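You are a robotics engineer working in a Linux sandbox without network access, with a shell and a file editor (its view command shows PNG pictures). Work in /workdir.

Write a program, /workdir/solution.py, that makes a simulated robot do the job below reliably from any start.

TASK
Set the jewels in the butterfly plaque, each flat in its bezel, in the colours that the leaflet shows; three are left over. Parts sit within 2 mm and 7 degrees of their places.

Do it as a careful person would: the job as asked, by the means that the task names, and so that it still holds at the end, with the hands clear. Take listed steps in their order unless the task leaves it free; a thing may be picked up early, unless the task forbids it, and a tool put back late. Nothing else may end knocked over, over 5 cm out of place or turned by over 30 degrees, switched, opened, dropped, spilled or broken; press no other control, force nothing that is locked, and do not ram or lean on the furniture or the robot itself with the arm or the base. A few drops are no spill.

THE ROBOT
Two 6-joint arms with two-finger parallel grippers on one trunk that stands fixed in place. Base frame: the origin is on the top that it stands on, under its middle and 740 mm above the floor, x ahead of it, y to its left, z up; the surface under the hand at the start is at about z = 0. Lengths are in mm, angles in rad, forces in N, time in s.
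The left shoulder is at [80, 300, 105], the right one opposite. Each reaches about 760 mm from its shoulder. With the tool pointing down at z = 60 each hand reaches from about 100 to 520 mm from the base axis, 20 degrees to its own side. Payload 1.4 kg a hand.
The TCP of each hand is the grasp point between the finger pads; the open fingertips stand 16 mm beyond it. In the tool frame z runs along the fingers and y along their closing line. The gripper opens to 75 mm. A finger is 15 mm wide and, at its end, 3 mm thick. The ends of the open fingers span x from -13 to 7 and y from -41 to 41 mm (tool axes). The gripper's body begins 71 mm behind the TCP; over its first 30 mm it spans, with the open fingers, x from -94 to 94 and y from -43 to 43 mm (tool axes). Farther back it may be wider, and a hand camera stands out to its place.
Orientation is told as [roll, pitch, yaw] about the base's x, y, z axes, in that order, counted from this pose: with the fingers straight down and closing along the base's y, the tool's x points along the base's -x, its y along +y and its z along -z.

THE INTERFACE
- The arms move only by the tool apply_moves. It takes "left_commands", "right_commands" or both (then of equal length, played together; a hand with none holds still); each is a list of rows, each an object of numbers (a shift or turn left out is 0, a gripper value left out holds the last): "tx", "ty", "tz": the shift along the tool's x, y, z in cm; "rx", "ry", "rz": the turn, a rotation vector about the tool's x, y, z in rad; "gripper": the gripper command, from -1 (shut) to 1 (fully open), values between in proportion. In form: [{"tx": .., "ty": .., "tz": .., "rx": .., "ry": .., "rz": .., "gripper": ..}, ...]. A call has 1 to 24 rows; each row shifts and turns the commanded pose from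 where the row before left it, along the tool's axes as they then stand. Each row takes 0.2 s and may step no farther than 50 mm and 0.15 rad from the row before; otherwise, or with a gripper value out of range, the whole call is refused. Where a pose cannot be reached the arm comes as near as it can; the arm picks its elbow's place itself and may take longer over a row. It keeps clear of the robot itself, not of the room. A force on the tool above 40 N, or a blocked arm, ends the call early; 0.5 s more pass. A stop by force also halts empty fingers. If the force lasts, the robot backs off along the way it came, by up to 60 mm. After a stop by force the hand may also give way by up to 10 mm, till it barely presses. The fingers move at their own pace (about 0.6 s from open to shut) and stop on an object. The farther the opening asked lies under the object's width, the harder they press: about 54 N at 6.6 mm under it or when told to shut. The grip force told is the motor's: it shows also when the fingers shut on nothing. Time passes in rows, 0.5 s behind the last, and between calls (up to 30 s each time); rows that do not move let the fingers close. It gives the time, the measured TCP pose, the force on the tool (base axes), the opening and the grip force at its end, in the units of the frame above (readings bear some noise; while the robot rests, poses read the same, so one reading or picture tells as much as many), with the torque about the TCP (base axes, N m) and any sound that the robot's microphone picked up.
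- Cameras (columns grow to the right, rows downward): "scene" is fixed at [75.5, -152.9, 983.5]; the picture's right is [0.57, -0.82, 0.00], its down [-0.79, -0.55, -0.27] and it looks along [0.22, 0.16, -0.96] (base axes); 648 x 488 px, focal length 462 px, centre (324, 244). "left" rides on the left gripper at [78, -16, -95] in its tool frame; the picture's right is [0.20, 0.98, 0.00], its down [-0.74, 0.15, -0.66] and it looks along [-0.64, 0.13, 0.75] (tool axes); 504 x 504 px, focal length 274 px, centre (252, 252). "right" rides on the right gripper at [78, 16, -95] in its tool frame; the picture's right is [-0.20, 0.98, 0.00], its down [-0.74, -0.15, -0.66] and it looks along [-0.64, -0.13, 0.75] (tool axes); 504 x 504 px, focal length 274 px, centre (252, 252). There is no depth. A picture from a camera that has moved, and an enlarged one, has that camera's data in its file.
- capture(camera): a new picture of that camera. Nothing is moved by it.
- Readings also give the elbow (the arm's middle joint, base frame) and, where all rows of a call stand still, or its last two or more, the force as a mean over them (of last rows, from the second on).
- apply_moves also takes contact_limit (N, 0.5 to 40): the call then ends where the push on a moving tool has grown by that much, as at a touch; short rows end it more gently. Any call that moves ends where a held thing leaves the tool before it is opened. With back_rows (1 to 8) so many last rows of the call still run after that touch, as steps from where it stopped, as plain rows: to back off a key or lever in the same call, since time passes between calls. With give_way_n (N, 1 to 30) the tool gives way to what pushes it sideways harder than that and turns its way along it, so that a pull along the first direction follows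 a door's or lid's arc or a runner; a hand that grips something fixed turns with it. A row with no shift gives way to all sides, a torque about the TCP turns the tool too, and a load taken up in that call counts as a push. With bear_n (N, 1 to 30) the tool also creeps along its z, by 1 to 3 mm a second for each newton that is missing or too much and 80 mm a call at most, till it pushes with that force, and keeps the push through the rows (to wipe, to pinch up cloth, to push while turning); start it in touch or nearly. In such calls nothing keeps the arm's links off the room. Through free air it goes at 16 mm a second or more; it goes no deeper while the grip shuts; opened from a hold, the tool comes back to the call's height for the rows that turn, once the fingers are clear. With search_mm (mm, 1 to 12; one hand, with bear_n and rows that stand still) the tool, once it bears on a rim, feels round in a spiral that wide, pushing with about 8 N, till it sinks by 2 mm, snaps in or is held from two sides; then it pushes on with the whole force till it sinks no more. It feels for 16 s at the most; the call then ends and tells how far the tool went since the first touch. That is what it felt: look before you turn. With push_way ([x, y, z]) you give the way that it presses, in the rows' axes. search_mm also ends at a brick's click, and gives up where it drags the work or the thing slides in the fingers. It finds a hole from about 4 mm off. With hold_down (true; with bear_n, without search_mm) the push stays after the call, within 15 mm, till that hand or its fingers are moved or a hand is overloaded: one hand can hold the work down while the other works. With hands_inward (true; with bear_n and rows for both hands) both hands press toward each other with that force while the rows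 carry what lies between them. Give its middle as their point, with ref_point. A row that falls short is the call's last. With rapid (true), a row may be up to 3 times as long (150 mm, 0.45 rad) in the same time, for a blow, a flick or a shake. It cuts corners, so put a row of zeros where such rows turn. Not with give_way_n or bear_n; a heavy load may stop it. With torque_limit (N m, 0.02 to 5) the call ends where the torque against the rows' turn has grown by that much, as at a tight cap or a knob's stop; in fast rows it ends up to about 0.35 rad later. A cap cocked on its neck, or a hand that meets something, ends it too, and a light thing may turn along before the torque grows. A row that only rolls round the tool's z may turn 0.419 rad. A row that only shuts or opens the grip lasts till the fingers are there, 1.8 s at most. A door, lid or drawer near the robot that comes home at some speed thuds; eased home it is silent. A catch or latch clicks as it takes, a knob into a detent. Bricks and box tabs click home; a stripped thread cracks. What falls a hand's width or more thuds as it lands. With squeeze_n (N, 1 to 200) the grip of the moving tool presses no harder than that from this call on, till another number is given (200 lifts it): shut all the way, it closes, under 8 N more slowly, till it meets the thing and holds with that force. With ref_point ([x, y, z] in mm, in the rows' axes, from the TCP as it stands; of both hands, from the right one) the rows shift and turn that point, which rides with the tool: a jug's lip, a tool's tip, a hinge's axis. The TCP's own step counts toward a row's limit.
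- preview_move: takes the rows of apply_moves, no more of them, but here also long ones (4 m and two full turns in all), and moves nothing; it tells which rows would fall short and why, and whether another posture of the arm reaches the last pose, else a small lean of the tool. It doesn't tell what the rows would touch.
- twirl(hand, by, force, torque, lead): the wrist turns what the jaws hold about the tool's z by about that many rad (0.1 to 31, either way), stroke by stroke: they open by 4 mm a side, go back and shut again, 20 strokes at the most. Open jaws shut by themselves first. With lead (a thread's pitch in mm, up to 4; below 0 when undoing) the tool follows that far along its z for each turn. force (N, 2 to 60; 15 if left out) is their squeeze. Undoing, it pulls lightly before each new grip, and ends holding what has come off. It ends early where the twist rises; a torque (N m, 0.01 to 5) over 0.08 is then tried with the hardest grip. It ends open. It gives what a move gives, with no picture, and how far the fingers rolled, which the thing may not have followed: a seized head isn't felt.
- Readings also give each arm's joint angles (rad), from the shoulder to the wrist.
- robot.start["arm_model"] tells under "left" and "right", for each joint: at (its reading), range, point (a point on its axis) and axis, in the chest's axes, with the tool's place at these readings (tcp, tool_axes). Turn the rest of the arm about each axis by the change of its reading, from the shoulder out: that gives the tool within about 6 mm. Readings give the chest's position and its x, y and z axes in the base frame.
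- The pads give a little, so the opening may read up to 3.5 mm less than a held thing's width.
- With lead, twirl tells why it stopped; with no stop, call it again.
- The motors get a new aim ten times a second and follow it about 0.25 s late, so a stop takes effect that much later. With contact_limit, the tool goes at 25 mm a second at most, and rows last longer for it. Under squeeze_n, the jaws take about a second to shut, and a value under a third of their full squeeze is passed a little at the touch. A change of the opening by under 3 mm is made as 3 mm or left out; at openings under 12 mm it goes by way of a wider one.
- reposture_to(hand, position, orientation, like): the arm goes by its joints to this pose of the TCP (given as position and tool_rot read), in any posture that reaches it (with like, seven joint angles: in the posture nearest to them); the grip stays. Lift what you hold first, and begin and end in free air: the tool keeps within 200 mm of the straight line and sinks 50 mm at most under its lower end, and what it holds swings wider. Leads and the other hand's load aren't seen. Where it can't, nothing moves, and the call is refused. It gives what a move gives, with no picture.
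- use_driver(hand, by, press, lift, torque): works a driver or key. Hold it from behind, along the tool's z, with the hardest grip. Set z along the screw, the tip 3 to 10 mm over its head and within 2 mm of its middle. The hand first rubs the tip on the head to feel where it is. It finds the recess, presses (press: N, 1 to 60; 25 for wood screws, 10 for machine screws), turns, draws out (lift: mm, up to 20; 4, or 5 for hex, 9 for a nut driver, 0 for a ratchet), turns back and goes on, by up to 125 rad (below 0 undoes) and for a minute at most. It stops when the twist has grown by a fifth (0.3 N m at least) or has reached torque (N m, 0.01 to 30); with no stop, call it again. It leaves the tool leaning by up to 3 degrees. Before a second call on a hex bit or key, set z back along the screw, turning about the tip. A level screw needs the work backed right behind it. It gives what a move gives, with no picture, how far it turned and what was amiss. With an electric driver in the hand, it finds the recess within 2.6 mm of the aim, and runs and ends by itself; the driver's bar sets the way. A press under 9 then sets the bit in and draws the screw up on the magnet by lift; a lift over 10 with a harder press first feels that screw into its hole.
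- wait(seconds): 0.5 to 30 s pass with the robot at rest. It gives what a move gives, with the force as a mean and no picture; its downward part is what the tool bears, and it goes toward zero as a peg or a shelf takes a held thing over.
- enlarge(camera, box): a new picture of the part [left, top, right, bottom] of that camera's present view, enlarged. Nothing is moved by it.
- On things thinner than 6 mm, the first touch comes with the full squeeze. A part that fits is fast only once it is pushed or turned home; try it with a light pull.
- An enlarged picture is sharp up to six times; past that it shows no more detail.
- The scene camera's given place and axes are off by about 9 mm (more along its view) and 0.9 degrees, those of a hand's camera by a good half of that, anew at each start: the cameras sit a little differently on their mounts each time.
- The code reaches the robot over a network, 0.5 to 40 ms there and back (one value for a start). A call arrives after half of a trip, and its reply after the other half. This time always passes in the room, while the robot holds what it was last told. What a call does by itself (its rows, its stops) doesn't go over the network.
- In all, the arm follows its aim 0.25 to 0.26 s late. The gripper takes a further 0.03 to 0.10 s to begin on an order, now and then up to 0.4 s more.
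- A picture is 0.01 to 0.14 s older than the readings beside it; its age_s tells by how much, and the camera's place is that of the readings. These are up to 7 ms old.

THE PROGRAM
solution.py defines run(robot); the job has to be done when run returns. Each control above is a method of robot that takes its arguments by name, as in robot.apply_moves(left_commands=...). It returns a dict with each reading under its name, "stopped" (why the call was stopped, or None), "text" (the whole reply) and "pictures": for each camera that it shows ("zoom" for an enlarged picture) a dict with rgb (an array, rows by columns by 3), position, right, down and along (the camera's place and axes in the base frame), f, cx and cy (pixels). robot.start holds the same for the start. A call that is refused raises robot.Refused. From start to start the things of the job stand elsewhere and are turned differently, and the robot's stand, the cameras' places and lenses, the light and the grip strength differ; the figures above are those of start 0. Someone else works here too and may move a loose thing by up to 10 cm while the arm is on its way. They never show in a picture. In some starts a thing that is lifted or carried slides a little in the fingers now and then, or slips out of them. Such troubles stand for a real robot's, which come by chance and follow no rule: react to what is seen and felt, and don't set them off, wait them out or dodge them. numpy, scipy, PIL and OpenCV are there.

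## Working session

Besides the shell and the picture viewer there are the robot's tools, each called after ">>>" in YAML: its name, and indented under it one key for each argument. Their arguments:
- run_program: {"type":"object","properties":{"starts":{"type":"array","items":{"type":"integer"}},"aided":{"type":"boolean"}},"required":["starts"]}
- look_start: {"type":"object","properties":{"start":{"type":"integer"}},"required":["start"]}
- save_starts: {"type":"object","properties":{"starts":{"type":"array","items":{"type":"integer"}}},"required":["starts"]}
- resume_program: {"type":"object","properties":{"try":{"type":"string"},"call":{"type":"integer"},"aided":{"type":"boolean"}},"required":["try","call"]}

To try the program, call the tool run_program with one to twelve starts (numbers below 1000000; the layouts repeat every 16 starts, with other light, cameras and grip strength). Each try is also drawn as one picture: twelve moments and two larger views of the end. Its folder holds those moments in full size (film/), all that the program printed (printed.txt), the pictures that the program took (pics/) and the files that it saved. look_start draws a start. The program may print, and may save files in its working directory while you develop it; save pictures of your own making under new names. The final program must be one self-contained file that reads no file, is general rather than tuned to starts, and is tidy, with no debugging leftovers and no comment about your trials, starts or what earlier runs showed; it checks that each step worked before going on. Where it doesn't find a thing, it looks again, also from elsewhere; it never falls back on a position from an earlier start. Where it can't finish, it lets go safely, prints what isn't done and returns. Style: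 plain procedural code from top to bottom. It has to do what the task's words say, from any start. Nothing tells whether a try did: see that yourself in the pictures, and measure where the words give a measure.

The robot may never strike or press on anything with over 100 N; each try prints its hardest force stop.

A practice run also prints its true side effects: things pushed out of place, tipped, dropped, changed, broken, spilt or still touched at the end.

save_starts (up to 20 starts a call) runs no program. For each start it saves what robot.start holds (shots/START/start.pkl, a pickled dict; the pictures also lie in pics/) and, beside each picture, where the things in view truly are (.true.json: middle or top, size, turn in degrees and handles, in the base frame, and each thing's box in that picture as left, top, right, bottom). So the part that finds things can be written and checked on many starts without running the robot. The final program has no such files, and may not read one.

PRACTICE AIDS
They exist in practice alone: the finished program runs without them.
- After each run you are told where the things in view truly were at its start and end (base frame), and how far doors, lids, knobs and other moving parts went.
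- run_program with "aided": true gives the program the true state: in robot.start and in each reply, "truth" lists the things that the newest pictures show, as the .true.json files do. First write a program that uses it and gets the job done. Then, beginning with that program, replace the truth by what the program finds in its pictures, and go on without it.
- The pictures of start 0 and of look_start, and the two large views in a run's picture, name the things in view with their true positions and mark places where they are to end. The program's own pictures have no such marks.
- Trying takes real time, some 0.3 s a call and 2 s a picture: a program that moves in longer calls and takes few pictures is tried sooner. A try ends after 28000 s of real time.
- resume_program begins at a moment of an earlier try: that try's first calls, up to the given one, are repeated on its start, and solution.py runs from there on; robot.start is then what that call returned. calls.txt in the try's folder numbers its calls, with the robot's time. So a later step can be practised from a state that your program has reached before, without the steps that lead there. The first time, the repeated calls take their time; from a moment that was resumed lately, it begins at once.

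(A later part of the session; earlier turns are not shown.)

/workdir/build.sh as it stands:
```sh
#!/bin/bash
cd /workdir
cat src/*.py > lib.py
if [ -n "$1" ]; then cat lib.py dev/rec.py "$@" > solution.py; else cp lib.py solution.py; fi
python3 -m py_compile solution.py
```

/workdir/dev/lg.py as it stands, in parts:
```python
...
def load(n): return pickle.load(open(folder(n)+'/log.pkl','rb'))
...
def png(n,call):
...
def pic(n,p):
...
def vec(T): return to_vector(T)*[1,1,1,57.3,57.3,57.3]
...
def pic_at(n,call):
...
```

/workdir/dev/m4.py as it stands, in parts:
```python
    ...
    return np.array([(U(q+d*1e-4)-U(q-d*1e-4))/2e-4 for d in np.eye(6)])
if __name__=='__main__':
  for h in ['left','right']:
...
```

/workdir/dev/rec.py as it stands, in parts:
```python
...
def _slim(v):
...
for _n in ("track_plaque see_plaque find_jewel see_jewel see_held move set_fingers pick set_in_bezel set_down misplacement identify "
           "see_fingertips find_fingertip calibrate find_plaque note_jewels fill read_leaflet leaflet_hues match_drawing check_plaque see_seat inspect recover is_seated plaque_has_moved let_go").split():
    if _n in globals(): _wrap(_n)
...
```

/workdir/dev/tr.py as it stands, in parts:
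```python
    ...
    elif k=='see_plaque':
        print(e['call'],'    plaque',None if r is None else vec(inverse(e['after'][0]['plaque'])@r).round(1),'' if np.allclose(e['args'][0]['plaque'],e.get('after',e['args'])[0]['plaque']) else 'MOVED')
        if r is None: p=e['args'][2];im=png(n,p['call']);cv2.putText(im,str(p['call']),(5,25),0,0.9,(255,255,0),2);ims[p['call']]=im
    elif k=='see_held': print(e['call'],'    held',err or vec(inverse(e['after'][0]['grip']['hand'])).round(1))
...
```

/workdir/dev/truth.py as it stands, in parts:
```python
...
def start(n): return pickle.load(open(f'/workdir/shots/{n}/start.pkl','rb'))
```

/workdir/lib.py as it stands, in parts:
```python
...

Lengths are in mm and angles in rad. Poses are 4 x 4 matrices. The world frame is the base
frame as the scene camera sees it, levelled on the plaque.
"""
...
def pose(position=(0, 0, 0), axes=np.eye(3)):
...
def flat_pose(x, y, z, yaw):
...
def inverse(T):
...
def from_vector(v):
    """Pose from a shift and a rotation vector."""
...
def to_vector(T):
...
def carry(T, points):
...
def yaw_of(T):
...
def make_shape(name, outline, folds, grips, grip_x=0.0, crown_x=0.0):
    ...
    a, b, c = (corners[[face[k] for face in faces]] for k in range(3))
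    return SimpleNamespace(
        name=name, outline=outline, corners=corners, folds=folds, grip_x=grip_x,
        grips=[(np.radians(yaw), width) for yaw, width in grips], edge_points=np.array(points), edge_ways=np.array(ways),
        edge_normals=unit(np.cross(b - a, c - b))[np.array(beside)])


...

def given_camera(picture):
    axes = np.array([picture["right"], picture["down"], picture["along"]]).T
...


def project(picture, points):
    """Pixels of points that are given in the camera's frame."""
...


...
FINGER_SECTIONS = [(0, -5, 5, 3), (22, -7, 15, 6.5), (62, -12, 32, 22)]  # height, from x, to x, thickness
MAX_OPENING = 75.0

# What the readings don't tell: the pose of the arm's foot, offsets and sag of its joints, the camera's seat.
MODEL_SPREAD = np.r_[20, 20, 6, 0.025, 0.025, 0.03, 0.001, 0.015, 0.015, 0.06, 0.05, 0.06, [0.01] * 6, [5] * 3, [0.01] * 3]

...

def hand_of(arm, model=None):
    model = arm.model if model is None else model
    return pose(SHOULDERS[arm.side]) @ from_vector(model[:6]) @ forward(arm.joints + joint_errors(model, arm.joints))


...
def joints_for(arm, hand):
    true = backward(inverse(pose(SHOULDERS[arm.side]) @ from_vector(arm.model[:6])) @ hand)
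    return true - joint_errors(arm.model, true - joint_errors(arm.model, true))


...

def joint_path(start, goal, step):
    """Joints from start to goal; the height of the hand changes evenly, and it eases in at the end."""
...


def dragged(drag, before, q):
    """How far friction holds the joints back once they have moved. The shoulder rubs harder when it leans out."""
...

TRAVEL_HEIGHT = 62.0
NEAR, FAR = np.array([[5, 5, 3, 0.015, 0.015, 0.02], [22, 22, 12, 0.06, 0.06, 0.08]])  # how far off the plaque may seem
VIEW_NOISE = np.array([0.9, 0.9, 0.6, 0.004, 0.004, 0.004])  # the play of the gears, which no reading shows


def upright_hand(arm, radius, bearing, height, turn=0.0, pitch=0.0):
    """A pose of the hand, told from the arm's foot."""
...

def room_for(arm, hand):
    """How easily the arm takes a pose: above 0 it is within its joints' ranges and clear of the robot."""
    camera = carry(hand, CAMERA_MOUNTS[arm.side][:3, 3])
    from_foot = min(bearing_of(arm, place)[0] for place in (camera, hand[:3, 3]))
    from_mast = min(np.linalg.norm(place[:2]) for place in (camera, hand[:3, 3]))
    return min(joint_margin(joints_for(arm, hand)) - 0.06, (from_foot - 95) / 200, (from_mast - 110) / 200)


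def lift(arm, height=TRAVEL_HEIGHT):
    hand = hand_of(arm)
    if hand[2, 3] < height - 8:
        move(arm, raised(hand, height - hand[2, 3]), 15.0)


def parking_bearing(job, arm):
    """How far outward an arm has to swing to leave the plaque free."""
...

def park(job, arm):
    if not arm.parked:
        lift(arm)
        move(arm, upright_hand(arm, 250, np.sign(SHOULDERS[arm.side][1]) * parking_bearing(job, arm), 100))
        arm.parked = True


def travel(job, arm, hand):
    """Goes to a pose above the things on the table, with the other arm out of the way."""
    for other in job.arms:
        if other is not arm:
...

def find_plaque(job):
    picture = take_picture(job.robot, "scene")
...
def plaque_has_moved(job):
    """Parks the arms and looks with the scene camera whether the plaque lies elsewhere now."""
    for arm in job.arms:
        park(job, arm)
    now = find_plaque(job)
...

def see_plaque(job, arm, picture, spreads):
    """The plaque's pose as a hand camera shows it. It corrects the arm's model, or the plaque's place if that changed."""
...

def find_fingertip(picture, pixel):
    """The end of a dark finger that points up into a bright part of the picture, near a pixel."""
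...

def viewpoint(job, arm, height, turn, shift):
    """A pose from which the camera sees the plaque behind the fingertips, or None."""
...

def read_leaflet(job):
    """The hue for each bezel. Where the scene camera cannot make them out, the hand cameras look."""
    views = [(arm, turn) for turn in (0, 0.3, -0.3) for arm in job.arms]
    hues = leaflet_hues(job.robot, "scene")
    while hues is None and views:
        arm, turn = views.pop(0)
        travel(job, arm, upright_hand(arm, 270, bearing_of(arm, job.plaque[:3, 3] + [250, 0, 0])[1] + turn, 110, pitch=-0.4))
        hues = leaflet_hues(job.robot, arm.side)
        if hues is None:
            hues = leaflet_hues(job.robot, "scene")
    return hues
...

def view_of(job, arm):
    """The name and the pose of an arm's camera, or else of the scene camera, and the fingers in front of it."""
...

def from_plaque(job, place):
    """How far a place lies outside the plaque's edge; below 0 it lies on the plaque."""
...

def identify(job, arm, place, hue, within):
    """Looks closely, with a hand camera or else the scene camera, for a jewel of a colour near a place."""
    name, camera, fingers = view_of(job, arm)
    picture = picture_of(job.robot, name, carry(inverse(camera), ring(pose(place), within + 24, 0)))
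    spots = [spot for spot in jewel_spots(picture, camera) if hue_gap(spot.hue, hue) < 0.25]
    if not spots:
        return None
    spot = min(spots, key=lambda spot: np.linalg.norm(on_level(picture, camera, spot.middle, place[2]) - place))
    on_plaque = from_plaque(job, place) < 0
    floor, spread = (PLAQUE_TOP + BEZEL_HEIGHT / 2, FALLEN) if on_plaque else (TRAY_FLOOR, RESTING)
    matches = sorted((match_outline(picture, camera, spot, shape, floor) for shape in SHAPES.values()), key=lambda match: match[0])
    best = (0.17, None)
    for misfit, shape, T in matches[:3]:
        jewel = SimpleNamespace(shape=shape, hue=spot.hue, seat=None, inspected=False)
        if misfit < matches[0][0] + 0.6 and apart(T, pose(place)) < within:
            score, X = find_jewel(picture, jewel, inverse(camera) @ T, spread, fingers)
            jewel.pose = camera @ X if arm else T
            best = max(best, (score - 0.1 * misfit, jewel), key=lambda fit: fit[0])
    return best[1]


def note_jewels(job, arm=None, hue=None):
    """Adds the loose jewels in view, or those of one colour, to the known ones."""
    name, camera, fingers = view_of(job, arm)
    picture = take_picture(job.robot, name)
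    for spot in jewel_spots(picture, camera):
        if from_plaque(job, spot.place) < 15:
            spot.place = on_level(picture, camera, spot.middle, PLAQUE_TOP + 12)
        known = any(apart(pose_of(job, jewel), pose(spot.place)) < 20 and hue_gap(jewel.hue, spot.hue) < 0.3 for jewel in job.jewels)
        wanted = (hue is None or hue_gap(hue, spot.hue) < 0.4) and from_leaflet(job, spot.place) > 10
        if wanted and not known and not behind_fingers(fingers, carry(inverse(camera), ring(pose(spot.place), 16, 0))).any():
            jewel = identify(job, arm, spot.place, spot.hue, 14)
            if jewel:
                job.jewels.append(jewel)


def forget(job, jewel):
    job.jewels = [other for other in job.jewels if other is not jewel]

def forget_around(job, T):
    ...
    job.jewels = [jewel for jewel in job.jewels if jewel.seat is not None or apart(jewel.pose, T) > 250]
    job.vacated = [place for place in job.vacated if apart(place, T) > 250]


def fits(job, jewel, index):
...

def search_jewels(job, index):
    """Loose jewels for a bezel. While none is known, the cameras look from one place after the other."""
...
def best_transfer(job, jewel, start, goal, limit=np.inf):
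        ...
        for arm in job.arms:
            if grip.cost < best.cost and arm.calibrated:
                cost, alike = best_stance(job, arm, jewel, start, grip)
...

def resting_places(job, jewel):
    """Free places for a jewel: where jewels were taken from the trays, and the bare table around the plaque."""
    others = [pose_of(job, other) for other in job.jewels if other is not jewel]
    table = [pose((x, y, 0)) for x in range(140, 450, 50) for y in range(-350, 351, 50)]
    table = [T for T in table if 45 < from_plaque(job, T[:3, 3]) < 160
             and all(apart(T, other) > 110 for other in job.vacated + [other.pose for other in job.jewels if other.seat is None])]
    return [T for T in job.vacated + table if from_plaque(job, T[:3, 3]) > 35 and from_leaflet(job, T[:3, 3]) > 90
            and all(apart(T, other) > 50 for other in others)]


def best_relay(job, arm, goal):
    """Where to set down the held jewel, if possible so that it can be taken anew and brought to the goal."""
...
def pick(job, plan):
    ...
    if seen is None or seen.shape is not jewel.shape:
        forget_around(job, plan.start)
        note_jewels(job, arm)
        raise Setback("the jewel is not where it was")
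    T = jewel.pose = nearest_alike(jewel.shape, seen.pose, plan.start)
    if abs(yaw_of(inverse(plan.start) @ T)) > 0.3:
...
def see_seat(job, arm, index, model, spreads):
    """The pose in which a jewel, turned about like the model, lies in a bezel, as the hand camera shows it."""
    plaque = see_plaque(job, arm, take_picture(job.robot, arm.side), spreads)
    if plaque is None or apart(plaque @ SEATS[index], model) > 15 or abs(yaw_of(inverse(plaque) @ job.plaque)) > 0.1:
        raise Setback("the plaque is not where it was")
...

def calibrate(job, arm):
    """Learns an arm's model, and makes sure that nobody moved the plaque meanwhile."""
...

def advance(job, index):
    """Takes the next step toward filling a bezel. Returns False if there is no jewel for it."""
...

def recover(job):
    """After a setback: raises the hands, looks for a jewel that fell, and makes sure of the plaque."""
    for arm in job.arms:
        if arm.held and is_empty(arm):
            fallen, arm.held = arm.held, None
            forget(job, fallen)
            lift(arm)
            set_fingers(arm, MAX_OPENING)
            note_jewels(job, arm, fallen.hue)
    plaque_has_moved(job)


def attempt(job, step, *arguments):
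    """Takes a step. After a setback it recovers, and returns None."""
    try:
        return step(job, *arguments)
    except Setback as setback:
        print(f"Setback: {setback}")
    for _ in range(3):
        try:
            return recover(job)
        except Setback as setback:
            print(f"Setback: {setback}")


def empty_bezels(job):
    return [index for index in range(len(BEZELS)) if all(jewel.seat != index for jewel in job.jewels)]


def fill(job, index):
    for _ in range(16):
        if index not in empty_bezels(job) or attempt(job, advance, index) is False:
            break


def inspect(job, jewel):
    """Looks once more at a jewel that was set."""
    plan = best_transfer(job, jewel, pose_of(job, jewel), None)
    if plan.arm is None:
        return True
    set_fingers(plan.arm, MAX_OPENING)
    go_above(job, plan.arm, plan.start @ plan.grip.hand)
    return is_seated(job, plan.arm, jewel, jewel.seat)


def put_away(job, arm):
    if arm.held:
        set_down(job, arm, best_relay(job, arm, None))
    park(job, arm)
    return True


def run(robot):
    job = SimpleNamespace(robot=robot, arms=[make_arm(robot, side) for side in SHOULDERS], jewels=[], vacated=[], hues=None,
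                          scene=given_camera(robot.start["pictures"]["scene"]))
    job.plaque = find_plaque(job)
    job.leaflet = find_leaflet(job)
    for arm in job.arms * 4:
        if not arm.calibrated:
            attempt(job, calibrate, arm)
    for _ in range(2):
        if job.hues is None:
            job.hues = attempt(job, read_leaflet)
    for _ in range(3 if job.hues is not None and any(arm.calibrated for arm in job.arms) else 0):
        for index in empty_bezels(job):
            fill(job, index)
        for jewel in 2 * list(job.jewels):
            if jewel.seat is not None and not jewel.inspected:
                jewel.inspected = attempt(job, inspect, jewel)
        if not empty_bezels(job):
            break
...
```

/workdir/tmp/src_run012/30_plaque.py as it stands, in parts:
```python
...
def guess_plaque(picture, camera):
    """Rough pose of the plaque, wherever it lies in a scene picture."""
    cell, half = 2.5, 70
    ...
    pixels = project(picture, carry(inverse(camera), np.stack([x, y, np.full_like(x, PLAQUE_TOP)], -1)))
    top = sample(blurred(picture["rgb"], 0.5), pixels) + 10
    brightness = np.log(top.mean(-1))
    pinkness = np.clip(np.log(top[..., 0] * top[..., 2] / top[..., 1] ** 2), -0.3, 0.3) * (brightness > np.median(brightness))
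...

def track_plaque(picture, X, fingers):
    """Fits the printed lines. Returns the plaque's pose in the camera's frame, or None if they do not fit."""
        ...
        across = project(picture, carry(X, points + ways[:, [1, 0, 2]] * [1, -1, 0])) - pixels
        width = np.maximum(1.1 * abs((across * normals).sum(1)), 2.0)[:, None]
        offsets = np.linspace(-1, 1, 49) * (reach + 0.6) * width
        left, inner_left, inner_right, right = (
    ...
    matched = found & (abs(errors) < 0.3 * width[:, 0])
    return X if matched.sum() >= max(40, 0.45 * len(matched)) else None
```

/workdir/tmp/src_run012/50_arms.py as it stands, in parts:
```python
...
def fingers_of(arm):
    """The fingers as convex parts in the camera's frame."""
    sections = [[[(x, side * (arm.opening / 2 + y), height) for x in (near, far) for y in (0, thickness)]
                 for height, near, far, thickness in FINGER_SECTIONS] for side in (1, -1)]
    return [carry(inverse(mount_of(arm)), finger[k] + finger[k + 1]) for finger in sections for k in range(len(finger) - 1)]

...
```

```bash
cd /workdir; python - <<'E'
import re
def sub(path,a,b):
    s=open(path).read();assert s.count(a)==1,(path,a,s.count(a));open(path,'w').write(s.replace(a,b))
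sub('src/30_plaque.py','"""Rough pose of the plaque, wherever it lies in a scene picture."""','"""Rough pose of the plaque, wherever it lies in a picture."""')
sub('src/30_plaque.py','''    top = sample(blurred(picture["rgb"], 0.5), pixels) + 10
''','''    top, shown = sample(blurred(picture["rgb"], 0.5), pixels) + 10, in_picture(picture, pixels)
    top[~shown] = np.median(top[shown], 0)
''')
sub('src/30_plaque.py','''        width = np.maximum(1.1 * abs((across * normals).sum(1)), 2.0)[:, None]
''','''        scale = abs((across * normals).sum(1))
        width = np.maximum(1.1 * scale, 2.0)[:, None]
''')
sub('src/30_plaque.py','''    return X if matched.sum() >= max(40, 0.45 * len(matched)) else None''','''    return X if matched.sum() >= 100 and np.average(matched, weights=scale ** 2) > 0.5 else None''')
sub('src/50_arms.py','''    """The fingers as convex parts in the camera's frame."""
''','''    """The fingers and the gripper's body as convex parts in the camera's frame."""
''')
sub('src/50_arms.py','''    return [carry(inverse(mount_of(arm)), finger[k] + finger[k + 1]) for finger in sections for k in range(len(finger) - 1)]''',
'''    parts = [finger[k] + finger[k + 1] for finger in sections for k in range(len(finger) - 1)]
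    body = [(x, y, z) for x in (-14, 40) for y in (-62, 62) for z in (62, 110)]
    return [carry(inverse(mount_of(arm)), part) for part in parts + [body]]''')
E
./build.sh; cd dev; cat > tp.py <<'E'
from lg import *
import inspect as ins
src=ins.getsource(lib.track_plaque)
src=src[:src.rindex('    return X if')]+"    return X,matched.sum(),np.average(matched,weights=scale**2),matched.mean()\n"
exec(src.replace('def track_plaque','def tp'))
if __name__=='__main__':
  rng=np.random.default_rng(0)
  for n in sys.argv[1:]:
    G=[];B=[]
    for e in [e for e in load(n) if e['kind']=='see_plaque'][::3]:
        A=SimpleNamespace(**e.get('after',e['args'])[1]);P=pic(n,e['args'][2]);F=fingers_of(A)
        X0=inverse(camera_of(A))@(e['result'] if e['result'] is not None else e['args'][0]['plaque'])
        r=tp(P,X0,F);G.append(r[1:])
        for k in range(2):
            Xb=X0@from_vector(rng.normal(size=6)*[12,12,3,.02,.02,.05]) if k else X0@flat_pose(0,0,0,np.pi)
            b=tp(P,Xb,F)
            if b is not None and np.linalg.norm((inverse(r[0])@b[0])[:3,3])+100*abs(yaw_of(inverse(r[0])@b[0]))>3: B.append(b[1:])
    G=np.array(G);B=np.array(B);print(n,len(G),'good min',G.min(0),'med',np.median(G,0),'| bad',np.sort(B[:,1])[-4:]);load.cache_clear()
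E
python tp.py 12/30 12/21 12/24 12/27 12/29
```

```text
12/30 56 good min [162.     0.23   0.16] med [326.     0.93   0.82] | bad [0.65 0.65 0.65 0.69]
12/21 28 good min [284.     0.95   0.85] med [447.     0.99   0.98] | bad [0.54 0.57 0.61 0.61]
12/24 24 good min [292.     0.79   0.53] med [449.     0.99   0.97] | bad [0.5  0.55 0.58 0.58]
12/27 27 good min [277.     0.92   0.69] med [409.     0.97   0.92] | bad [0.55 0.55 0.58 0.58]
12/29 25 good min [287.     0.86   0.49] med [449.     0.99   0.98] | bad [0.52 0.56 0.59 0.6 ]
```

```bash
cd /workdir; python - <<'E'
def sub(path,a,b):
    s=open(path).read();assert s.count(a)==1,(path,a,s.count(a));open(path,'w').write(s.replace(a,b))
sub('src/30_plaque.py','''    return X if matched.sum() >= 100 and np.average(matched, weights=scale ** 2) > 0.5 else None''',
'''    telling = scale ** 2 * (abs(points[:, :2]) < PLAQUE_HALF - 7).all(1)  # the border also fits the wrong way round
    return X if matched.sum() >= 100 and telling @ matched > 0.55 * telling.sum() else None''')
E
./build.sh; cd dev; sed -i 's/np.average(matched,weights=scale\*\*2)/np.average(matched,weights=telling+1e-9)/' tp.py; sed -i "s/'good min',G.min(0)/'good',np.sort(G[:,1])[:4]/" tp.py; python tp.py 12/30 12/21 12/24 12/27 12/29 12/23 12/31
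cat > t8.py <<'E'
from lg import *
import time
for n,tr in(('17/28',(291,-73)),('17/136',(294,226)),('17/13',(352,217))):
    L=load(n);R={}
    for i,e in enumerate(L):
        if e['kind']=='move': A=SimpleNamespace(**e['after'][0])
        if e['kind']=='capture' and e['kw']['camera']!='scene':
            P=pic_at(n,e['call']);C=camera_of(A);t=time.time();g=guess_plaque(P,C);t=time.time()-t
            X0=inverse(C)@g;res=[]
            for sp in(FAR/2,FAR):
                X=track_plaque(P,catch_plaque(P,X0,sp),fingers_of(A));res.append(None if X is None else vec(C@X).round().tolist())
            print(n,e['call'],A.side[0],vec(g)[[0,1,5]].round()-[*tr,0],res,round(t,1))
E
python t8.py
```

```text
12/30 56 good [0.13 0.79 0.79 0.79] med [326.     0.92   0.82] | bad [0.3  0.36 0.37 0.39]
12/21 28 good [0.92 0.97 0.97 0.98] med [447.     0.99   0.98] | bad [0.15 0.17 0.22 0.36]
12/24 24 good [0.7  0.96 0.97 0.97] med [449.     0.99   0.97] | bad [0.21 0.21 0.25 0.44]
12/27 27 good [0.94 0.94 0.95 0.95] med [409.     0.98   0.92] | bad [0.17 0.25 0.27 0.46]
12/29 25 good [0.77 0.94 0.95 0.95] med [449.     0.99   0.98] | bad [0.14 0.16 0.16 0.28]
12/23 26 good [0.94 0.95 0.95 0.95] med [435.     0.98   0.95] | bad [0.14 0.14 0.16 0.35]
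12/31 24 good [0.86 0.95 0.96 0.97] med [459.5    0.99   0.98] | bad [0.16 0.16 0.18 0.32]
17/28 123 l [ 17. -17. -12.] [[306.0, -86.0, 25.0, -0.0, -4.0, -11.0], [306.0, -86.0, 25.0, -0.0, -4.0, -11.0]] 0.4
17/28 125 l [ 27. -39. -12.] [[307.0, -97.0, 35.0, -2.0, -3.0, -11.0], [307.0, -97.0, 35.0, -2.0, -3.0, -11.0]] 0.3
17/28 127 l [-146. -207.   68.] [None, None] 0.4
17/28 129 l [-116.   28.  104.] [None, None] 0.3
17/28 131 l [ 37. -19. -12.] [[318.0, -84.0, 26.0, 0.0, -4.0, -10.0], [318.0, -84.0, 26.0, 0.0, -4.0, -10.0]] 0.3
17/28 134 r [ -1.  11. -12.] [[291.0, -63.0, 19.0, 1.0, 0.0, -11.0], [291.0, -63.0, 19.0, 1.0, 0.0, -11.0]] 0.3
17/28 136 r [ -1.   3. -12.] [[291.0, -67.0, 15.0, 0.0, 1.0, -12.0], [291.0, -67.0, 15.0, 0.0, 1.0, -12.0]] 0.3
17/28 138 r [-146.   53. -108.] [None, None] 0.3
17/28 140 r [167. 168.   0.] [None, None] 0.3
17/28 142 r [ 11. 413. 136.] [None, None] 0.3
17/136 3 l [-14.   6.  -8.] [[277.0, 231.0, 22.0, 0.0, 2.0, -6.0], [277.0, 231.0, 22.0, 0.0, 2.0, -6.0]] 0.3
17/136 5 l [ 1. -4. -4.] [[294.0, 222.0, 22.0, 1.0, 2.0, -6.0], [294.0, 222.0, 22.0, 1.0, 2.0, -6.0]] 0.3
17/136 7 l [ -49. -108. -116.] [None, None] 0.3
17/136 9 l [-164.  -46.  172.] [None, None] 0.3
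17/136 11 l [   1. -324.  -16.] [None, None] 0.3
17/136 14 r [-12.  34. -12.] [None, None] 0.4
17/136 16 r [-12.  29.  -8.] [[275.0, 240.0, 31.0, 1.0, 2.0, -8.0], [275.0, 240.0, 31.0, 1.0, 2.0, -8.0]] 0.3
17/136 18 r [-6. 39. -8.] [None, None] 0.4
17/136 20 r [ -9.  36. -12.] [None, None] 0.4
17/136 22 r [-6. 34. -8.] [[279.0, 236.0, 36.0, 2.0, 1.0, -8.0], [279.0, 236.0, 36.0, 2.0, 1.0, -8.0]] 0.4
17/13 3 l [-10.  -7. -84.] [[345.0, 210.0, 16.0, -1.0, -2.0, -84.0], [345.0, 210.0, 16.0, -1.0, -2.0, -84.0]] 0.4
17/13 5 l [  0.  -5. -84.] [[354.0, 213.0, 19.0, -0.0, -2.0, -83.0], [354.0, 213.0, 19.0, -0.0, -2.0, -83.0]] 0.3
17/13 7 l [-154. -115.   -4.] [None, None] 0.3
17/13 9 l [-100.  101.  172.] [None, None] 0.3
17/13 11 l [ 113. -462.  120.] [None, None] 0.3
17/13 14 r [-17. -35. -80.] [None, None] 0.3
17/13 16 r [ -7. -35. -80.] [[360.0, 199.0, -0.0, -2.0, -2.0, -84.0], [360.0, 199.0, -0.0, -2.0, -2.0, -84.0]] 0.3
17/13 18 r [-30. -52. -84.] [[338.0, 201.0, -9.0, -4.0, -1.0, -83.0], [338.0, 201.0, -9.0, -4.0, -1.0, -83.0]] 0.3
17/13 20 r [ -44. -162. -116.] [None, None] 0.3
17/13 22 r [ -94. -579.  -48.] [None, None] 0.3
```

```bash
cd /workdir; python - <<'E'
def sub(path,a,b):
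    s=open(path).read();assert s.count(a)==1,(path,a,s.count(a));open(path,'w').write(s.replace(a,b))
def cut(path,a,b,new):
    s=open(path).read();i=s.index(a);j=s.index(b,i) if b else len(s);open(path,'w').write(s[:i]+new+s[j:])
sub('src/10_models.py','''The world frame is the base
frame as the scene camera sees it, levelled on the plaque.''','''The world frame is the base
frame, levelled on the plaque.''')
f='src/50_arms.py'
sub(f,'np.r_[20, 20, 6, 0.025, 0.025, 0.03,','np.r_[35, 35, 6, 0.025, 0.025, 0.08,')
sub(f,'''    return SimpleNamespace(
        robot=robot, side=side, joints=joints, command=joints, droop=np.zeros(6), opening=robot.start[side + "_width"],
        model=np.zeros(len(MODEL_SPREAD)), doubt=np.diag(MODEL_SPREAD ** 2), held=None, parked=False, calibrated=False)
''','''    return SimpleNamespace(
        robot=robot, side=side, outward=np.sign(SHOULDERS[side][1]), joints=joints, command=joints, droop=np.zeros(6),
        opening=robot.start[side + "_width"], held=None, parked=False)
''')
sub(f,'''def hand_of(arm, model=None):
    model = arm.model if model is None else model
    return pose(SHOULDERS[arm.side]) @ from_vector(model[:6]) @ forward(arm.joints + joint_errors(model, arm.joints))
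''','''def foot_of(arm, model):
    return pose(SHOULDERS[arm.side]) @ from_vector(model[:6])


def hand_of(arm, model=None):
    model = arm.model if model is None else model
    return foot_of(arm, model) @ forward(arm.joints + joint_errors(model, arm.joints))
''')
sub(f,'backward(inverse(pose(SHOULDERS[arm.side]) @ from_vector(arm.model[:6])) @ hand)','backward(inverse(foot_of(arm, arm.model)) @ hand)')
cut(f,'def joint_path','def dragged','''def from_foot(hand, point):
    """How far a point of the hand lies from the arm's first axis. The hand's pose is told from the shoulder."""
    return np.linalg.norm(carry(hand, point)[:2])


def joint_path(start, goal, step):
    """Joints from start to goal. The height changes evenly, the camera passes clear of the foot, and the end is gentle."""
    a, b = forward(start), forward(goal)
    length = max(np.linalg.norm(b[:3, 3] - a[:3, 3]), 200 * abs(goal - start).max(), 250 * abs(goal - start)[[0, 5]].sum())
    count = int(length / step) + 1
    shares = np.r_[np.arange(1, count) / count, [1 - 0.25 / count] * int(length > 8), 1]
    path, clear = [], min(CAMERA_CLEAR, from_foot(a, CAMERA_POINT), from_foot(b, CAMERA_POINT))
    for share in shares:
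        q = start + (goal - start) * share
        hand = forward(q)
        hand[2, 3] = a[2, 3] + (b[2, 3] - a[2, 3]) * share
        hand[:2, 3] += unit(hand[:2, 3]) * 1.3 * max(clear - from_foot(hand, CAMERA_POINT), 0)
        path.append(backward(hand) if joint_margin(backward(hand)) > 0.03 else q)
    return path


''')
sub(f,'''MAX_OPENING = 75.0
''','''MAX_OPENING = 75.0
CAMERA_POINT, CAMERA_CLEAR = (-80.5, 0, 111), 100.0  # points of the hand, and how far they keep from the arm's foot
BODY_POINT, BODY_CLEAR = (0, 0, 87), 135.0
''')

f='src/60_calibration.py'
cut(f,'def room_for','def lift','''def room_for(arm, hand):
    """How easily the arm takes a pose: above 0 it is within its joints' ranges and clear of the robot."""
    q = joints_for(arm, hand)
    if joint_margin(q) < 0:
        return -1.0
    told = forward(q)
    gaps = [from_foot(told, CAMERA_POINT) - CAMERA_CLEAR, from_foot(told, BODY_POINT) - BODY_CLEAR]
    gaps += [np.linalg.norm((carry(told, point) + SHOULDERS[arm.side])[:2]) - MAST_CLEAR for point in (CAMERA_POINT, (0, 0, 0))]
    return min(joint_margin(q) - 0.06, min(gaps) / 200)


''')
sub(f,'TRAVEL_HEIGHT = 62.0\n','TRAVEL_HEIGHT, MAST_CLEAR = 62.0, 110.0\n')
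cut(f,'def parking_bearing','def travel','''def park(job, arm):
    """Swings an arm outward, just as far as it takes to leave the plaque free."""
    if not arm.parked:
        swing = 0 if job.plaque is None else np.arcsin(np.clip((arm.outward * job.plaque[1, 3] + 40) / 250, 0, 0.85))
        lift(arm)
        move(arm, upright_hand(arm, 250, arm.outward * swing, TRAVEL_HEIGHT if arm.held else 100))
        arm.parked = job.plaque is not None


''')
cut(f,'def find_plaque','def find_fingertip','''def look_at(job, arm, place):
    """Holds the camera high, with a place on the table in the part of its view that the fingers leave free."""
    radius, bearing = bearing_of(arm, np.array(place))
    pitch = np.clip(0.3 - np.arctan2(radius - 150, 290), -0.7, 0)
    hands = [upright_hand(arm, 220 - 120 * pitch, bearing, height - 220 * pitch, pitch=pitch) for height in (140, 120, 100, 80)]
    travel(job, arm, max(hands, key=lambda hand: min(room_for(arm, hand), 0.02)))


def free_arms(job, place):
    """The arms that hold nothing, the one nearest to a place first."""
    return sorted((arm for arm in job.arms if not arm.held), key=lambda arm: bearing_of(arm, np.array(place))[0])


def fit_plaque(arm, picture, expected, spreads):
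    """The plaque's pose in a hand camera's frame, sought ever farther from where it is expected; or None."""
    for spread in spreads:
        X = track_plaque(picture, expected if spread is None else catch_plaque(picture, expected, spread), fingers_of(arm))
        if X is not None:
            return X
    return None


def find_plaque(job):
    """Looks for the plaque from above: where it was, and then across the table. Returns the arm that saw it."""
    for place in ([] if job.plaque is None else [job.plaque[:2, 3]]) + [(280, y) for y in (50, 250, -150)]:
        for arm in free_arms(job, place):
            look_at(job, arm, place)
            guess = inverse(camera_of(arm)) @ guess_plaque(take_picture(job.robot, arm.side), camera_of(arm))
            X = fit_plaque(arm, picture_of(job.robot, arm.side, carry(guess, plaque_corners(25))), guess, [FAR / 2, FAR, NEAR])
            if X is not None:
                job.plaque = levelled(camera_of(arm) @ X, PLAQUE_TOP)
                for other in job.arms:
                    other.parked = False
                return arm
    raise Setback("the plaque is nowhere to be seen")


def see_plaque(job, arm, spreads):
    """The plaque's pose as a hand camera shows it. It corrects the arm's model, or the plaque's place if that changed."""
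    X = fit_plaque(arm, take_picture(job.robot, arm.side), inverse(camera_of(arm)) @ job.plaque, spreads)
    if X is None:
        return None

    def misfit(model):
        return to_vector(inverse(hand_of(arm, model)) @ job.plaque @ inverse(mount_of(arm, model) @ X))

    if not learn(arm, misfit, VIEW_NOISE):
        if not job.calibrated or tilt_of(camera_of(arm) @ X) > 0.05:
            return None
        job.plaque = levelled(camera_of(arm) @ X, PLAQUE_TOP)
        learn(arm, misfit, VIEW_NOISE)
    return camera_of(arm) @ X


''')
cut(f,'def viewpoint',None,'''def view_plaque(job, arm, height, turn, shift):
    """Looks at the plaque from close by, if possible behind the fingertips. Returns whether it fitted the arm's model."""
    radius, bearing = bearing_of(arm, carry(job.plaque, [*shift, 0]))
    for pitch, short in [(0, 0), (0, -35), (-0.2, 0), (0, 35), (-0.2, 35), (-0.4, 0), (-0.4, 40), (-0.55, 40),
                         (-0.55, 90), (-0.55, 140), (-0.55, 190)]:
        hand = upright_hand(arm, radius - short, bearing, PLAQUE_TOP, turn, pitch)
        way = hand[:3, :3] @ CAMERA_MOUNTS[arm.side][:3, 3]
        hand[:3, 3] += way * (height - PLAQUE_TOP) / way[2]
        if room_for(arm, hand) > 0.02:
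            travel(job, arm, hand)
            return see_plaque(job, arm, [FAR, FAR / 2, FAR * 1.6]) is not None
    return False


def learn_arm(job, arm):
    """Looks at the plaque and the fingertips from several sides, to learn where the hand truly is."""
    views, tips_seen = 0, False
    for count, (height, turn, shift) in enumerate(VIEWPOINTS):
        if count - views < 4 and view_plaque(job, arm, height if views else 100, turn, shift):
            views, tips_seen = views + 1, tips_seen or see_fingertips(arm)
            if views >= 3 and tips_seen:
                return
    raise Setback(f"the views of the {arm.side} hand camera do not agree")


def calibrate(job):
    """Finds the plaque and learns both arms' models. The first view is repeated to tell that the plaque lay still."""
    for arm in job.arms:
        arm.model, arm.doubt = np.zeros(len(MODEL_SPREAD)), np.diag(MODEL_SPREAD ** 2)
    first = find_plaque(job)
    learn_arm(job, first)
    foot = foot_of(first, first.model)
    shift = pose(SHOULDERS[first.side]) @ inverse(levelled(foot, SHOULDERS[first.side][2]))
    job.plaque, first.model[:6] = shift @ job.plaque, to_vector(pose(-SHOULDERS[first.side]) @ shift @ foot)
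    learn_arm(job, next(arm for arm in job.arms if arm is not first))
    if not any(view_plaque(job, first, *viewpoint) for viewpoint in VIEWPOINTS[:1] * 2):
        raise Setback("the plaque did not lie still")
    job.calibrated = True
''')
sub(f,'''which no reading shows
''','''which no reading shows
VIEWPOINTS = [(100, 0, (0, 0)), (75, 0.9, (0, 0)), (75, -0.9, (0, 0)), (70, 0, (40, 0)), (70, 0.5, (-40, 0)),
              (70, -0.5, (0, 30)), (90, 1.3, (0, -30)), (90, -1.3, (0, 0))]  # height, turn of the hand, aim on the plaque
''')

f='src/65_leaflet.py'
cut(f,'def read_leaflet',None,'''def read_leaflet(job):
    """The hue for each bezel. Where the scene camera cannot make them out, the hand cameras look behind the plaque."""
    job.hues = leaflet_hues(job.robot, "scene")
    for aside in (0, -150, 150):
        place = job.plaque[:2, 3] + [330, aside]
        for arm in free_arms(job, place):
            if job.hues is None:
                look_at(job, arm, place)
                job.hues = leaflet_hues(job.robot, arm.side)
''')

f='src/70_survey.py'
cut(f,'def view_of','def from_plaque','')
cut(f,'def identify','def forget(','''def identify(job, arm, place, hue, within):
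    """Looks closely for a jewel of a colour near a place."""
    camera = camera_of(arm)
    picture = picture_of(job.robot, arm.side, carry(inverse(camera), ring(pose(place), within + 24, 0)))
    spots = [spot for spot in jewel_spots(picture, camera) if hue_gap(spot.hue, hue) < 0.25]
    if not spots:
        return None
    spot = min(spots, key=lambda spot: np.linalg.norm(on_level(picture, camera, spot.middle, place[2]) - place))
    on_plaque = from_plaque(job, place) < 0
    floor, spread = (PLAQUE_TOP + BEZEL_HEIGHT / 2, FALLEN) if on_plaque else (TRAY_FLOOR, RESTING)
    matches = sorted((match_outline(picture, camera, spot, shape, floor) for shape in SHAPES.values()), key=lambda match: match[0])
    best = (0.17, None)
    for misfit, shape, T in matches[:3]:
        jewel = SimpleNamespace(shape=shape, hue=spot.hue, seat=None, inspected=False)
        if misfit < matches[0][0] + 0.6 and apart(T, pose(place)) < within:
            score, X = find_jewel(picture, jewel, inverse(camera) @ T, spread, fingers_of(arm))
            jewel.pose = camera @ X
            best = max(best, (score - 0.1 * misfit, jewel), key=lambda fit: fit[0])
    return best[1]


def note_jewels(job, arm, index=None):
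    """Adds the loose jewels beside the plaque to the known ones; or those for one bezel, wherever they lie."""
    camera, picture = camera_of(arm), take_picture(job.robot, arm.side)
    for spot in jewel_spots(picture, camera):
        on_plaque = from_plaque(job, spot.place) < 15
        place = on_level(picture, camera, spot.middle, PLAQUE_TOP + 12) if on_plaque else spot.place
        wanted = not on_plaque if index is None else hue_gap(job.hues[index], spot.hue) < 0.4
        known = any(apart(pose_of(job, jewel), pose(place)) < 20 and hue_gap(jewel.hue, spot.hue) < 0.3 for jewel in job.jewels)
        around = carry(inverse(camera), ring(pose(place), 16, 0))
        clear = in_picture(picture, project(picture, around), 3).all() and not behind_fingers(fingers_of(arm), around).any()
        if wanted and clear and not known and apart(camera, pose(place)) < 1.5 * camera[2, 3]:
            jewel = identify(job, arm, place, spot.hue, 14)
            if jewel and (index is None or fits(job, jewel, index)):
                job.jewels.append(jewel)


''')
cut(f,'def search_jewels',None,'''def empty_bezels(job):
    return [index for index in range(len(BEZELS)) if all(jewel.seat != index for jewel in job.jewels)]


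def beside_plaque(job, aside, distances):
    """Each arm, with places to look at on its own side of the plaque."""
    return [(arm, (x, job.plaque[1, 3] + arm.outward * aside)) for arm in job.arms for x in distances]


def survey_trays(job):
    for arm, place in beside_plaque(job, 280, (420, 220)):
        look_at(job, arm, place)
        note_jewels(job, arm)


def search_jewels(job, index):
    """Loose jewels for a bezel. While fewer are known than the plaque still needs, it looks from place to place."""
    needed = sum(BEZELS[other][0] == BEZELS[index][0] and hue_gap(job.hues[other], job.hues[index]) < 0.4 for other in empty_bezels(job))
    views = [(arm, job.last_missed) for arm in free_arms(job, job.last_missed)]
    views += beside_plaque(job, 230, (330, 180, 520)) + beside_plaque(job, 0, (180, 330, 520)) + beside_plaque(job, 340, (400, 220))
    for arm, place in views:
        if len(fitting_jewels(job, index)) < needed:
            look_at(job, arm, place)
            note_jewels(job, arm, index)
    return fitting_jewels(job, index)
''')

f='src/80_planning.py'
sub(f,'if grip.cost < best.cost and arm.calibrated:','if grip.cost < best.cost:')
cut(f,'def resting_places','def best_relay','''def resting_places(job, jewel):
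    """Free places for a jewel: where jewels were taken from the trays, and the bare table beside and before the plaque."""
    others = [pose_of(job, other) for other in job.jewels if other is not jewel]
    table = [pose((x, y, 0)) for x in range(140, int(job.plaque[0, 3]) + 100, 50) for y in range(-350, 351, 50)]
    table = [T for T in table if 45 < from_plaque(job, T[:3, 3]) < 160
             and all(apart(T, other) > 110 for other in job.vacated + [other.pose for other in job.jewels if other.seat is None])]
    return [T for T in job.vacated + table if from_plaque(job, T[:3, 3]) > 35 and all(apart(T, other) > 50 for other in others)]


''')

f='src/85_handling.py'
sub(f,'''        forget_around(job, plan.start)
        note_jewels(job, arm)
        raise Setback("the jewel is not where it was")
''','''        forget_around(job, plan.start)
        survey_trays(job)
        raise Setback("the jewel is not where it was")
''')
sub(f,'''    plaque = see_plaque(job, arm, take_picture(job.robot, arm.side), spreads)
''','''    plaque = see_plaque(job, arm, spreads)
    if plaque is None:
        find_plaque(job)
''')
sub('src/70_survey.py','''    job.vacated = [place for place in job.vacated if apart(place, T) > 250]
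''','''    job.vacated = [place for place in job.vacated if apart(place, T) > 250]
    job.last_missed = T[:2, 3]
''')

f='src/90_job.py'
cut(f,'def calibrate','def advance','')
cut(f,'def recover','def fill','''def recover(job):
    """After a setback: raises the hands. A jewel that has left the fingers has to be found anew."""
    for arm in job.arms:
        if arm.held and is_empty(arm):
            job.last_missed = (arm.held.pose[:2, 3] + hand_of(arm)[:2, 3]) / 2
            forget(job, arm.held)
            arm.held = None
        lift(arm)
        if not arm.held:
            set_fingers(arm, MAX_OPENING)


def attempt(job, step, *arguments):
    """Takes a step. After a setback it recovers, and returns None."""
    try:
        return step(job, *arguments)
    except Setback as setback:
        print(f"Setback: {setback}")
    for _ in range(3):
        try:
            return recover(job)
        except Setback as setback:
            print(f"Setback: {setback}")


''')
cut(f,'def run(','    for arm in job.arms:\n        attempt(job, put_away','''def run(robot):
    job = SimpleNamespace(robot=robot, arms=[make_arm(robot, side) for side in SHOULDERS], plaque=None, calibrated=False,
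                          hues=None, jewels=[], vacated=[], last_missed=(300, 0))
    for _ in range(5):
        if not job.calibrated:
            attempt(job, calibrate)
    for _ in range(2):
        if job.calibrated and job.hues is None:
            attempt(job, read_leaflet)
    for _ in range(3):
        if job.hues is not None and empty_bezels(job):
            attempt(job, survey_trays)
            for index in empty_bezels(job):
                fill(job, index)
            for jewel in 2 * list(job.jewels):
                if jewel.seat is not None and not jewel.inspected:
                    jewel.inspected = attempt(job, inspect, jewel)
''')
cut('src/20_pictures.py','def given_camera','def project','')
E
python - <<'E'
s=open('/workdir/dev/rec.py').read()
s=s.replace('"see_fingertips find_fingertip calibrate','"match_outline fit_plaque see_fingertips find_fingertip calibrate').replace('"match_outline ','"')
open('/workdir/dev/rec.py','w').write(s)
s=open('/workdir/dev/tr.py').read()
s=s.replace("        if r is None: p=e['args'][2];im=png(n,p['call']);cv2.putText(im,str(p['call']),(5,25),0,0.9,(255,255,0),2);ims[p['call']]=im",
"    elif k=='fit_plaque':\n        if r is None: p=e['args'][1];im=png(n,p['call']);cv2.putText(im,str(p['call']),(5,25),0,0.9,(255,255,0),2);ims[p['call']]=im")
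s=s.replace("print(e['call'],'    plaque',None if r is None else vec(inverse(e['after'][0]['plaque'])@r).round(1),'' if","print(e['call'],'    plaque',None if r is None else vec(inverse(e['after'][0]['plaque'])@r).round(1),'' if")
open('/workdir/dev/tr.py','w').write(s)
E
cat > dev/x3.py <<'E'


def _run(robot):
    job = SimpleNamespace(robot=robot, arms=[make_arm(robot, side) for side in SHOULDERS], plaque=None, calibrated=False,
                          hues=None, jewels=[], vacated=[], last_missed=(300, 0))
    for _ in range(3):
        if not job.calibrated:
            attempt(job, calibrate)
    if not job.calibrated: return
    print("plaque", to_vector(job.plaque)[[0, 1, 5]].round(2))
    scene = leaflet_hues(robot, "scene")
    global_lh = globals()["leaflet_hues"]
    globals()["leaflet_hues"] = lambda r, c: None if c == "scene" else global_lh(r, c)
    read_leaflet(job)
    print("scene", scene is not None, "hand", job.hues is not None, None if scene is None or job.hues is None else hue_gap(scene, job.hues).max().round(2))
    survey_trays(job)
    print(len(job.jewels), [len(fitting_jewels(job, i)) for i in range(13)])
    pickle.dump(_slim([job.plaque, job.jewels, job.arms, job.hues]), open("job.pkl", "wb"))
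    for arm in job.arms: park(job, arm)
E
./build.sh dev/x3.py; python -m pyflakes lib.py 2>/dev/null || python -c "import lib"; grep -n "leaflet\b\|scene\|calibrated\|parking_bearing" lib.py | cut -c1-140
```

```text
1:"""Set the jewels in the butterfly plaque, in the colours and the order of the leaflet.
162:# The plaque's frame lies on its face, with y toward the head. Its bezels, in the order of the leaflet:
820:        if not job.calibrated or tilt_of(camera_of(arm) @ X) > 0.05:
892:    job.calibrated = True
895:# ---------------------------------------------------------------- the leaflet
952:def read_leaflet(job):
953:    """The hue for each bezel. Where the scene camera cannot make them out, the hand cameras look behind the plaque."""
954:    job.hues = leaflet_hues(job.robot, "scene")
1385:    job = SimpleNamespace(robot=robot, arms=[make_arm(robot, side) for side in SHOULDERS], plaque=None, calibrated=False,
1388:        if not job.calibrated:
1391:        if job.calibrated and job.hues is None:
1392:            attempt(job, read_leaflet)
```

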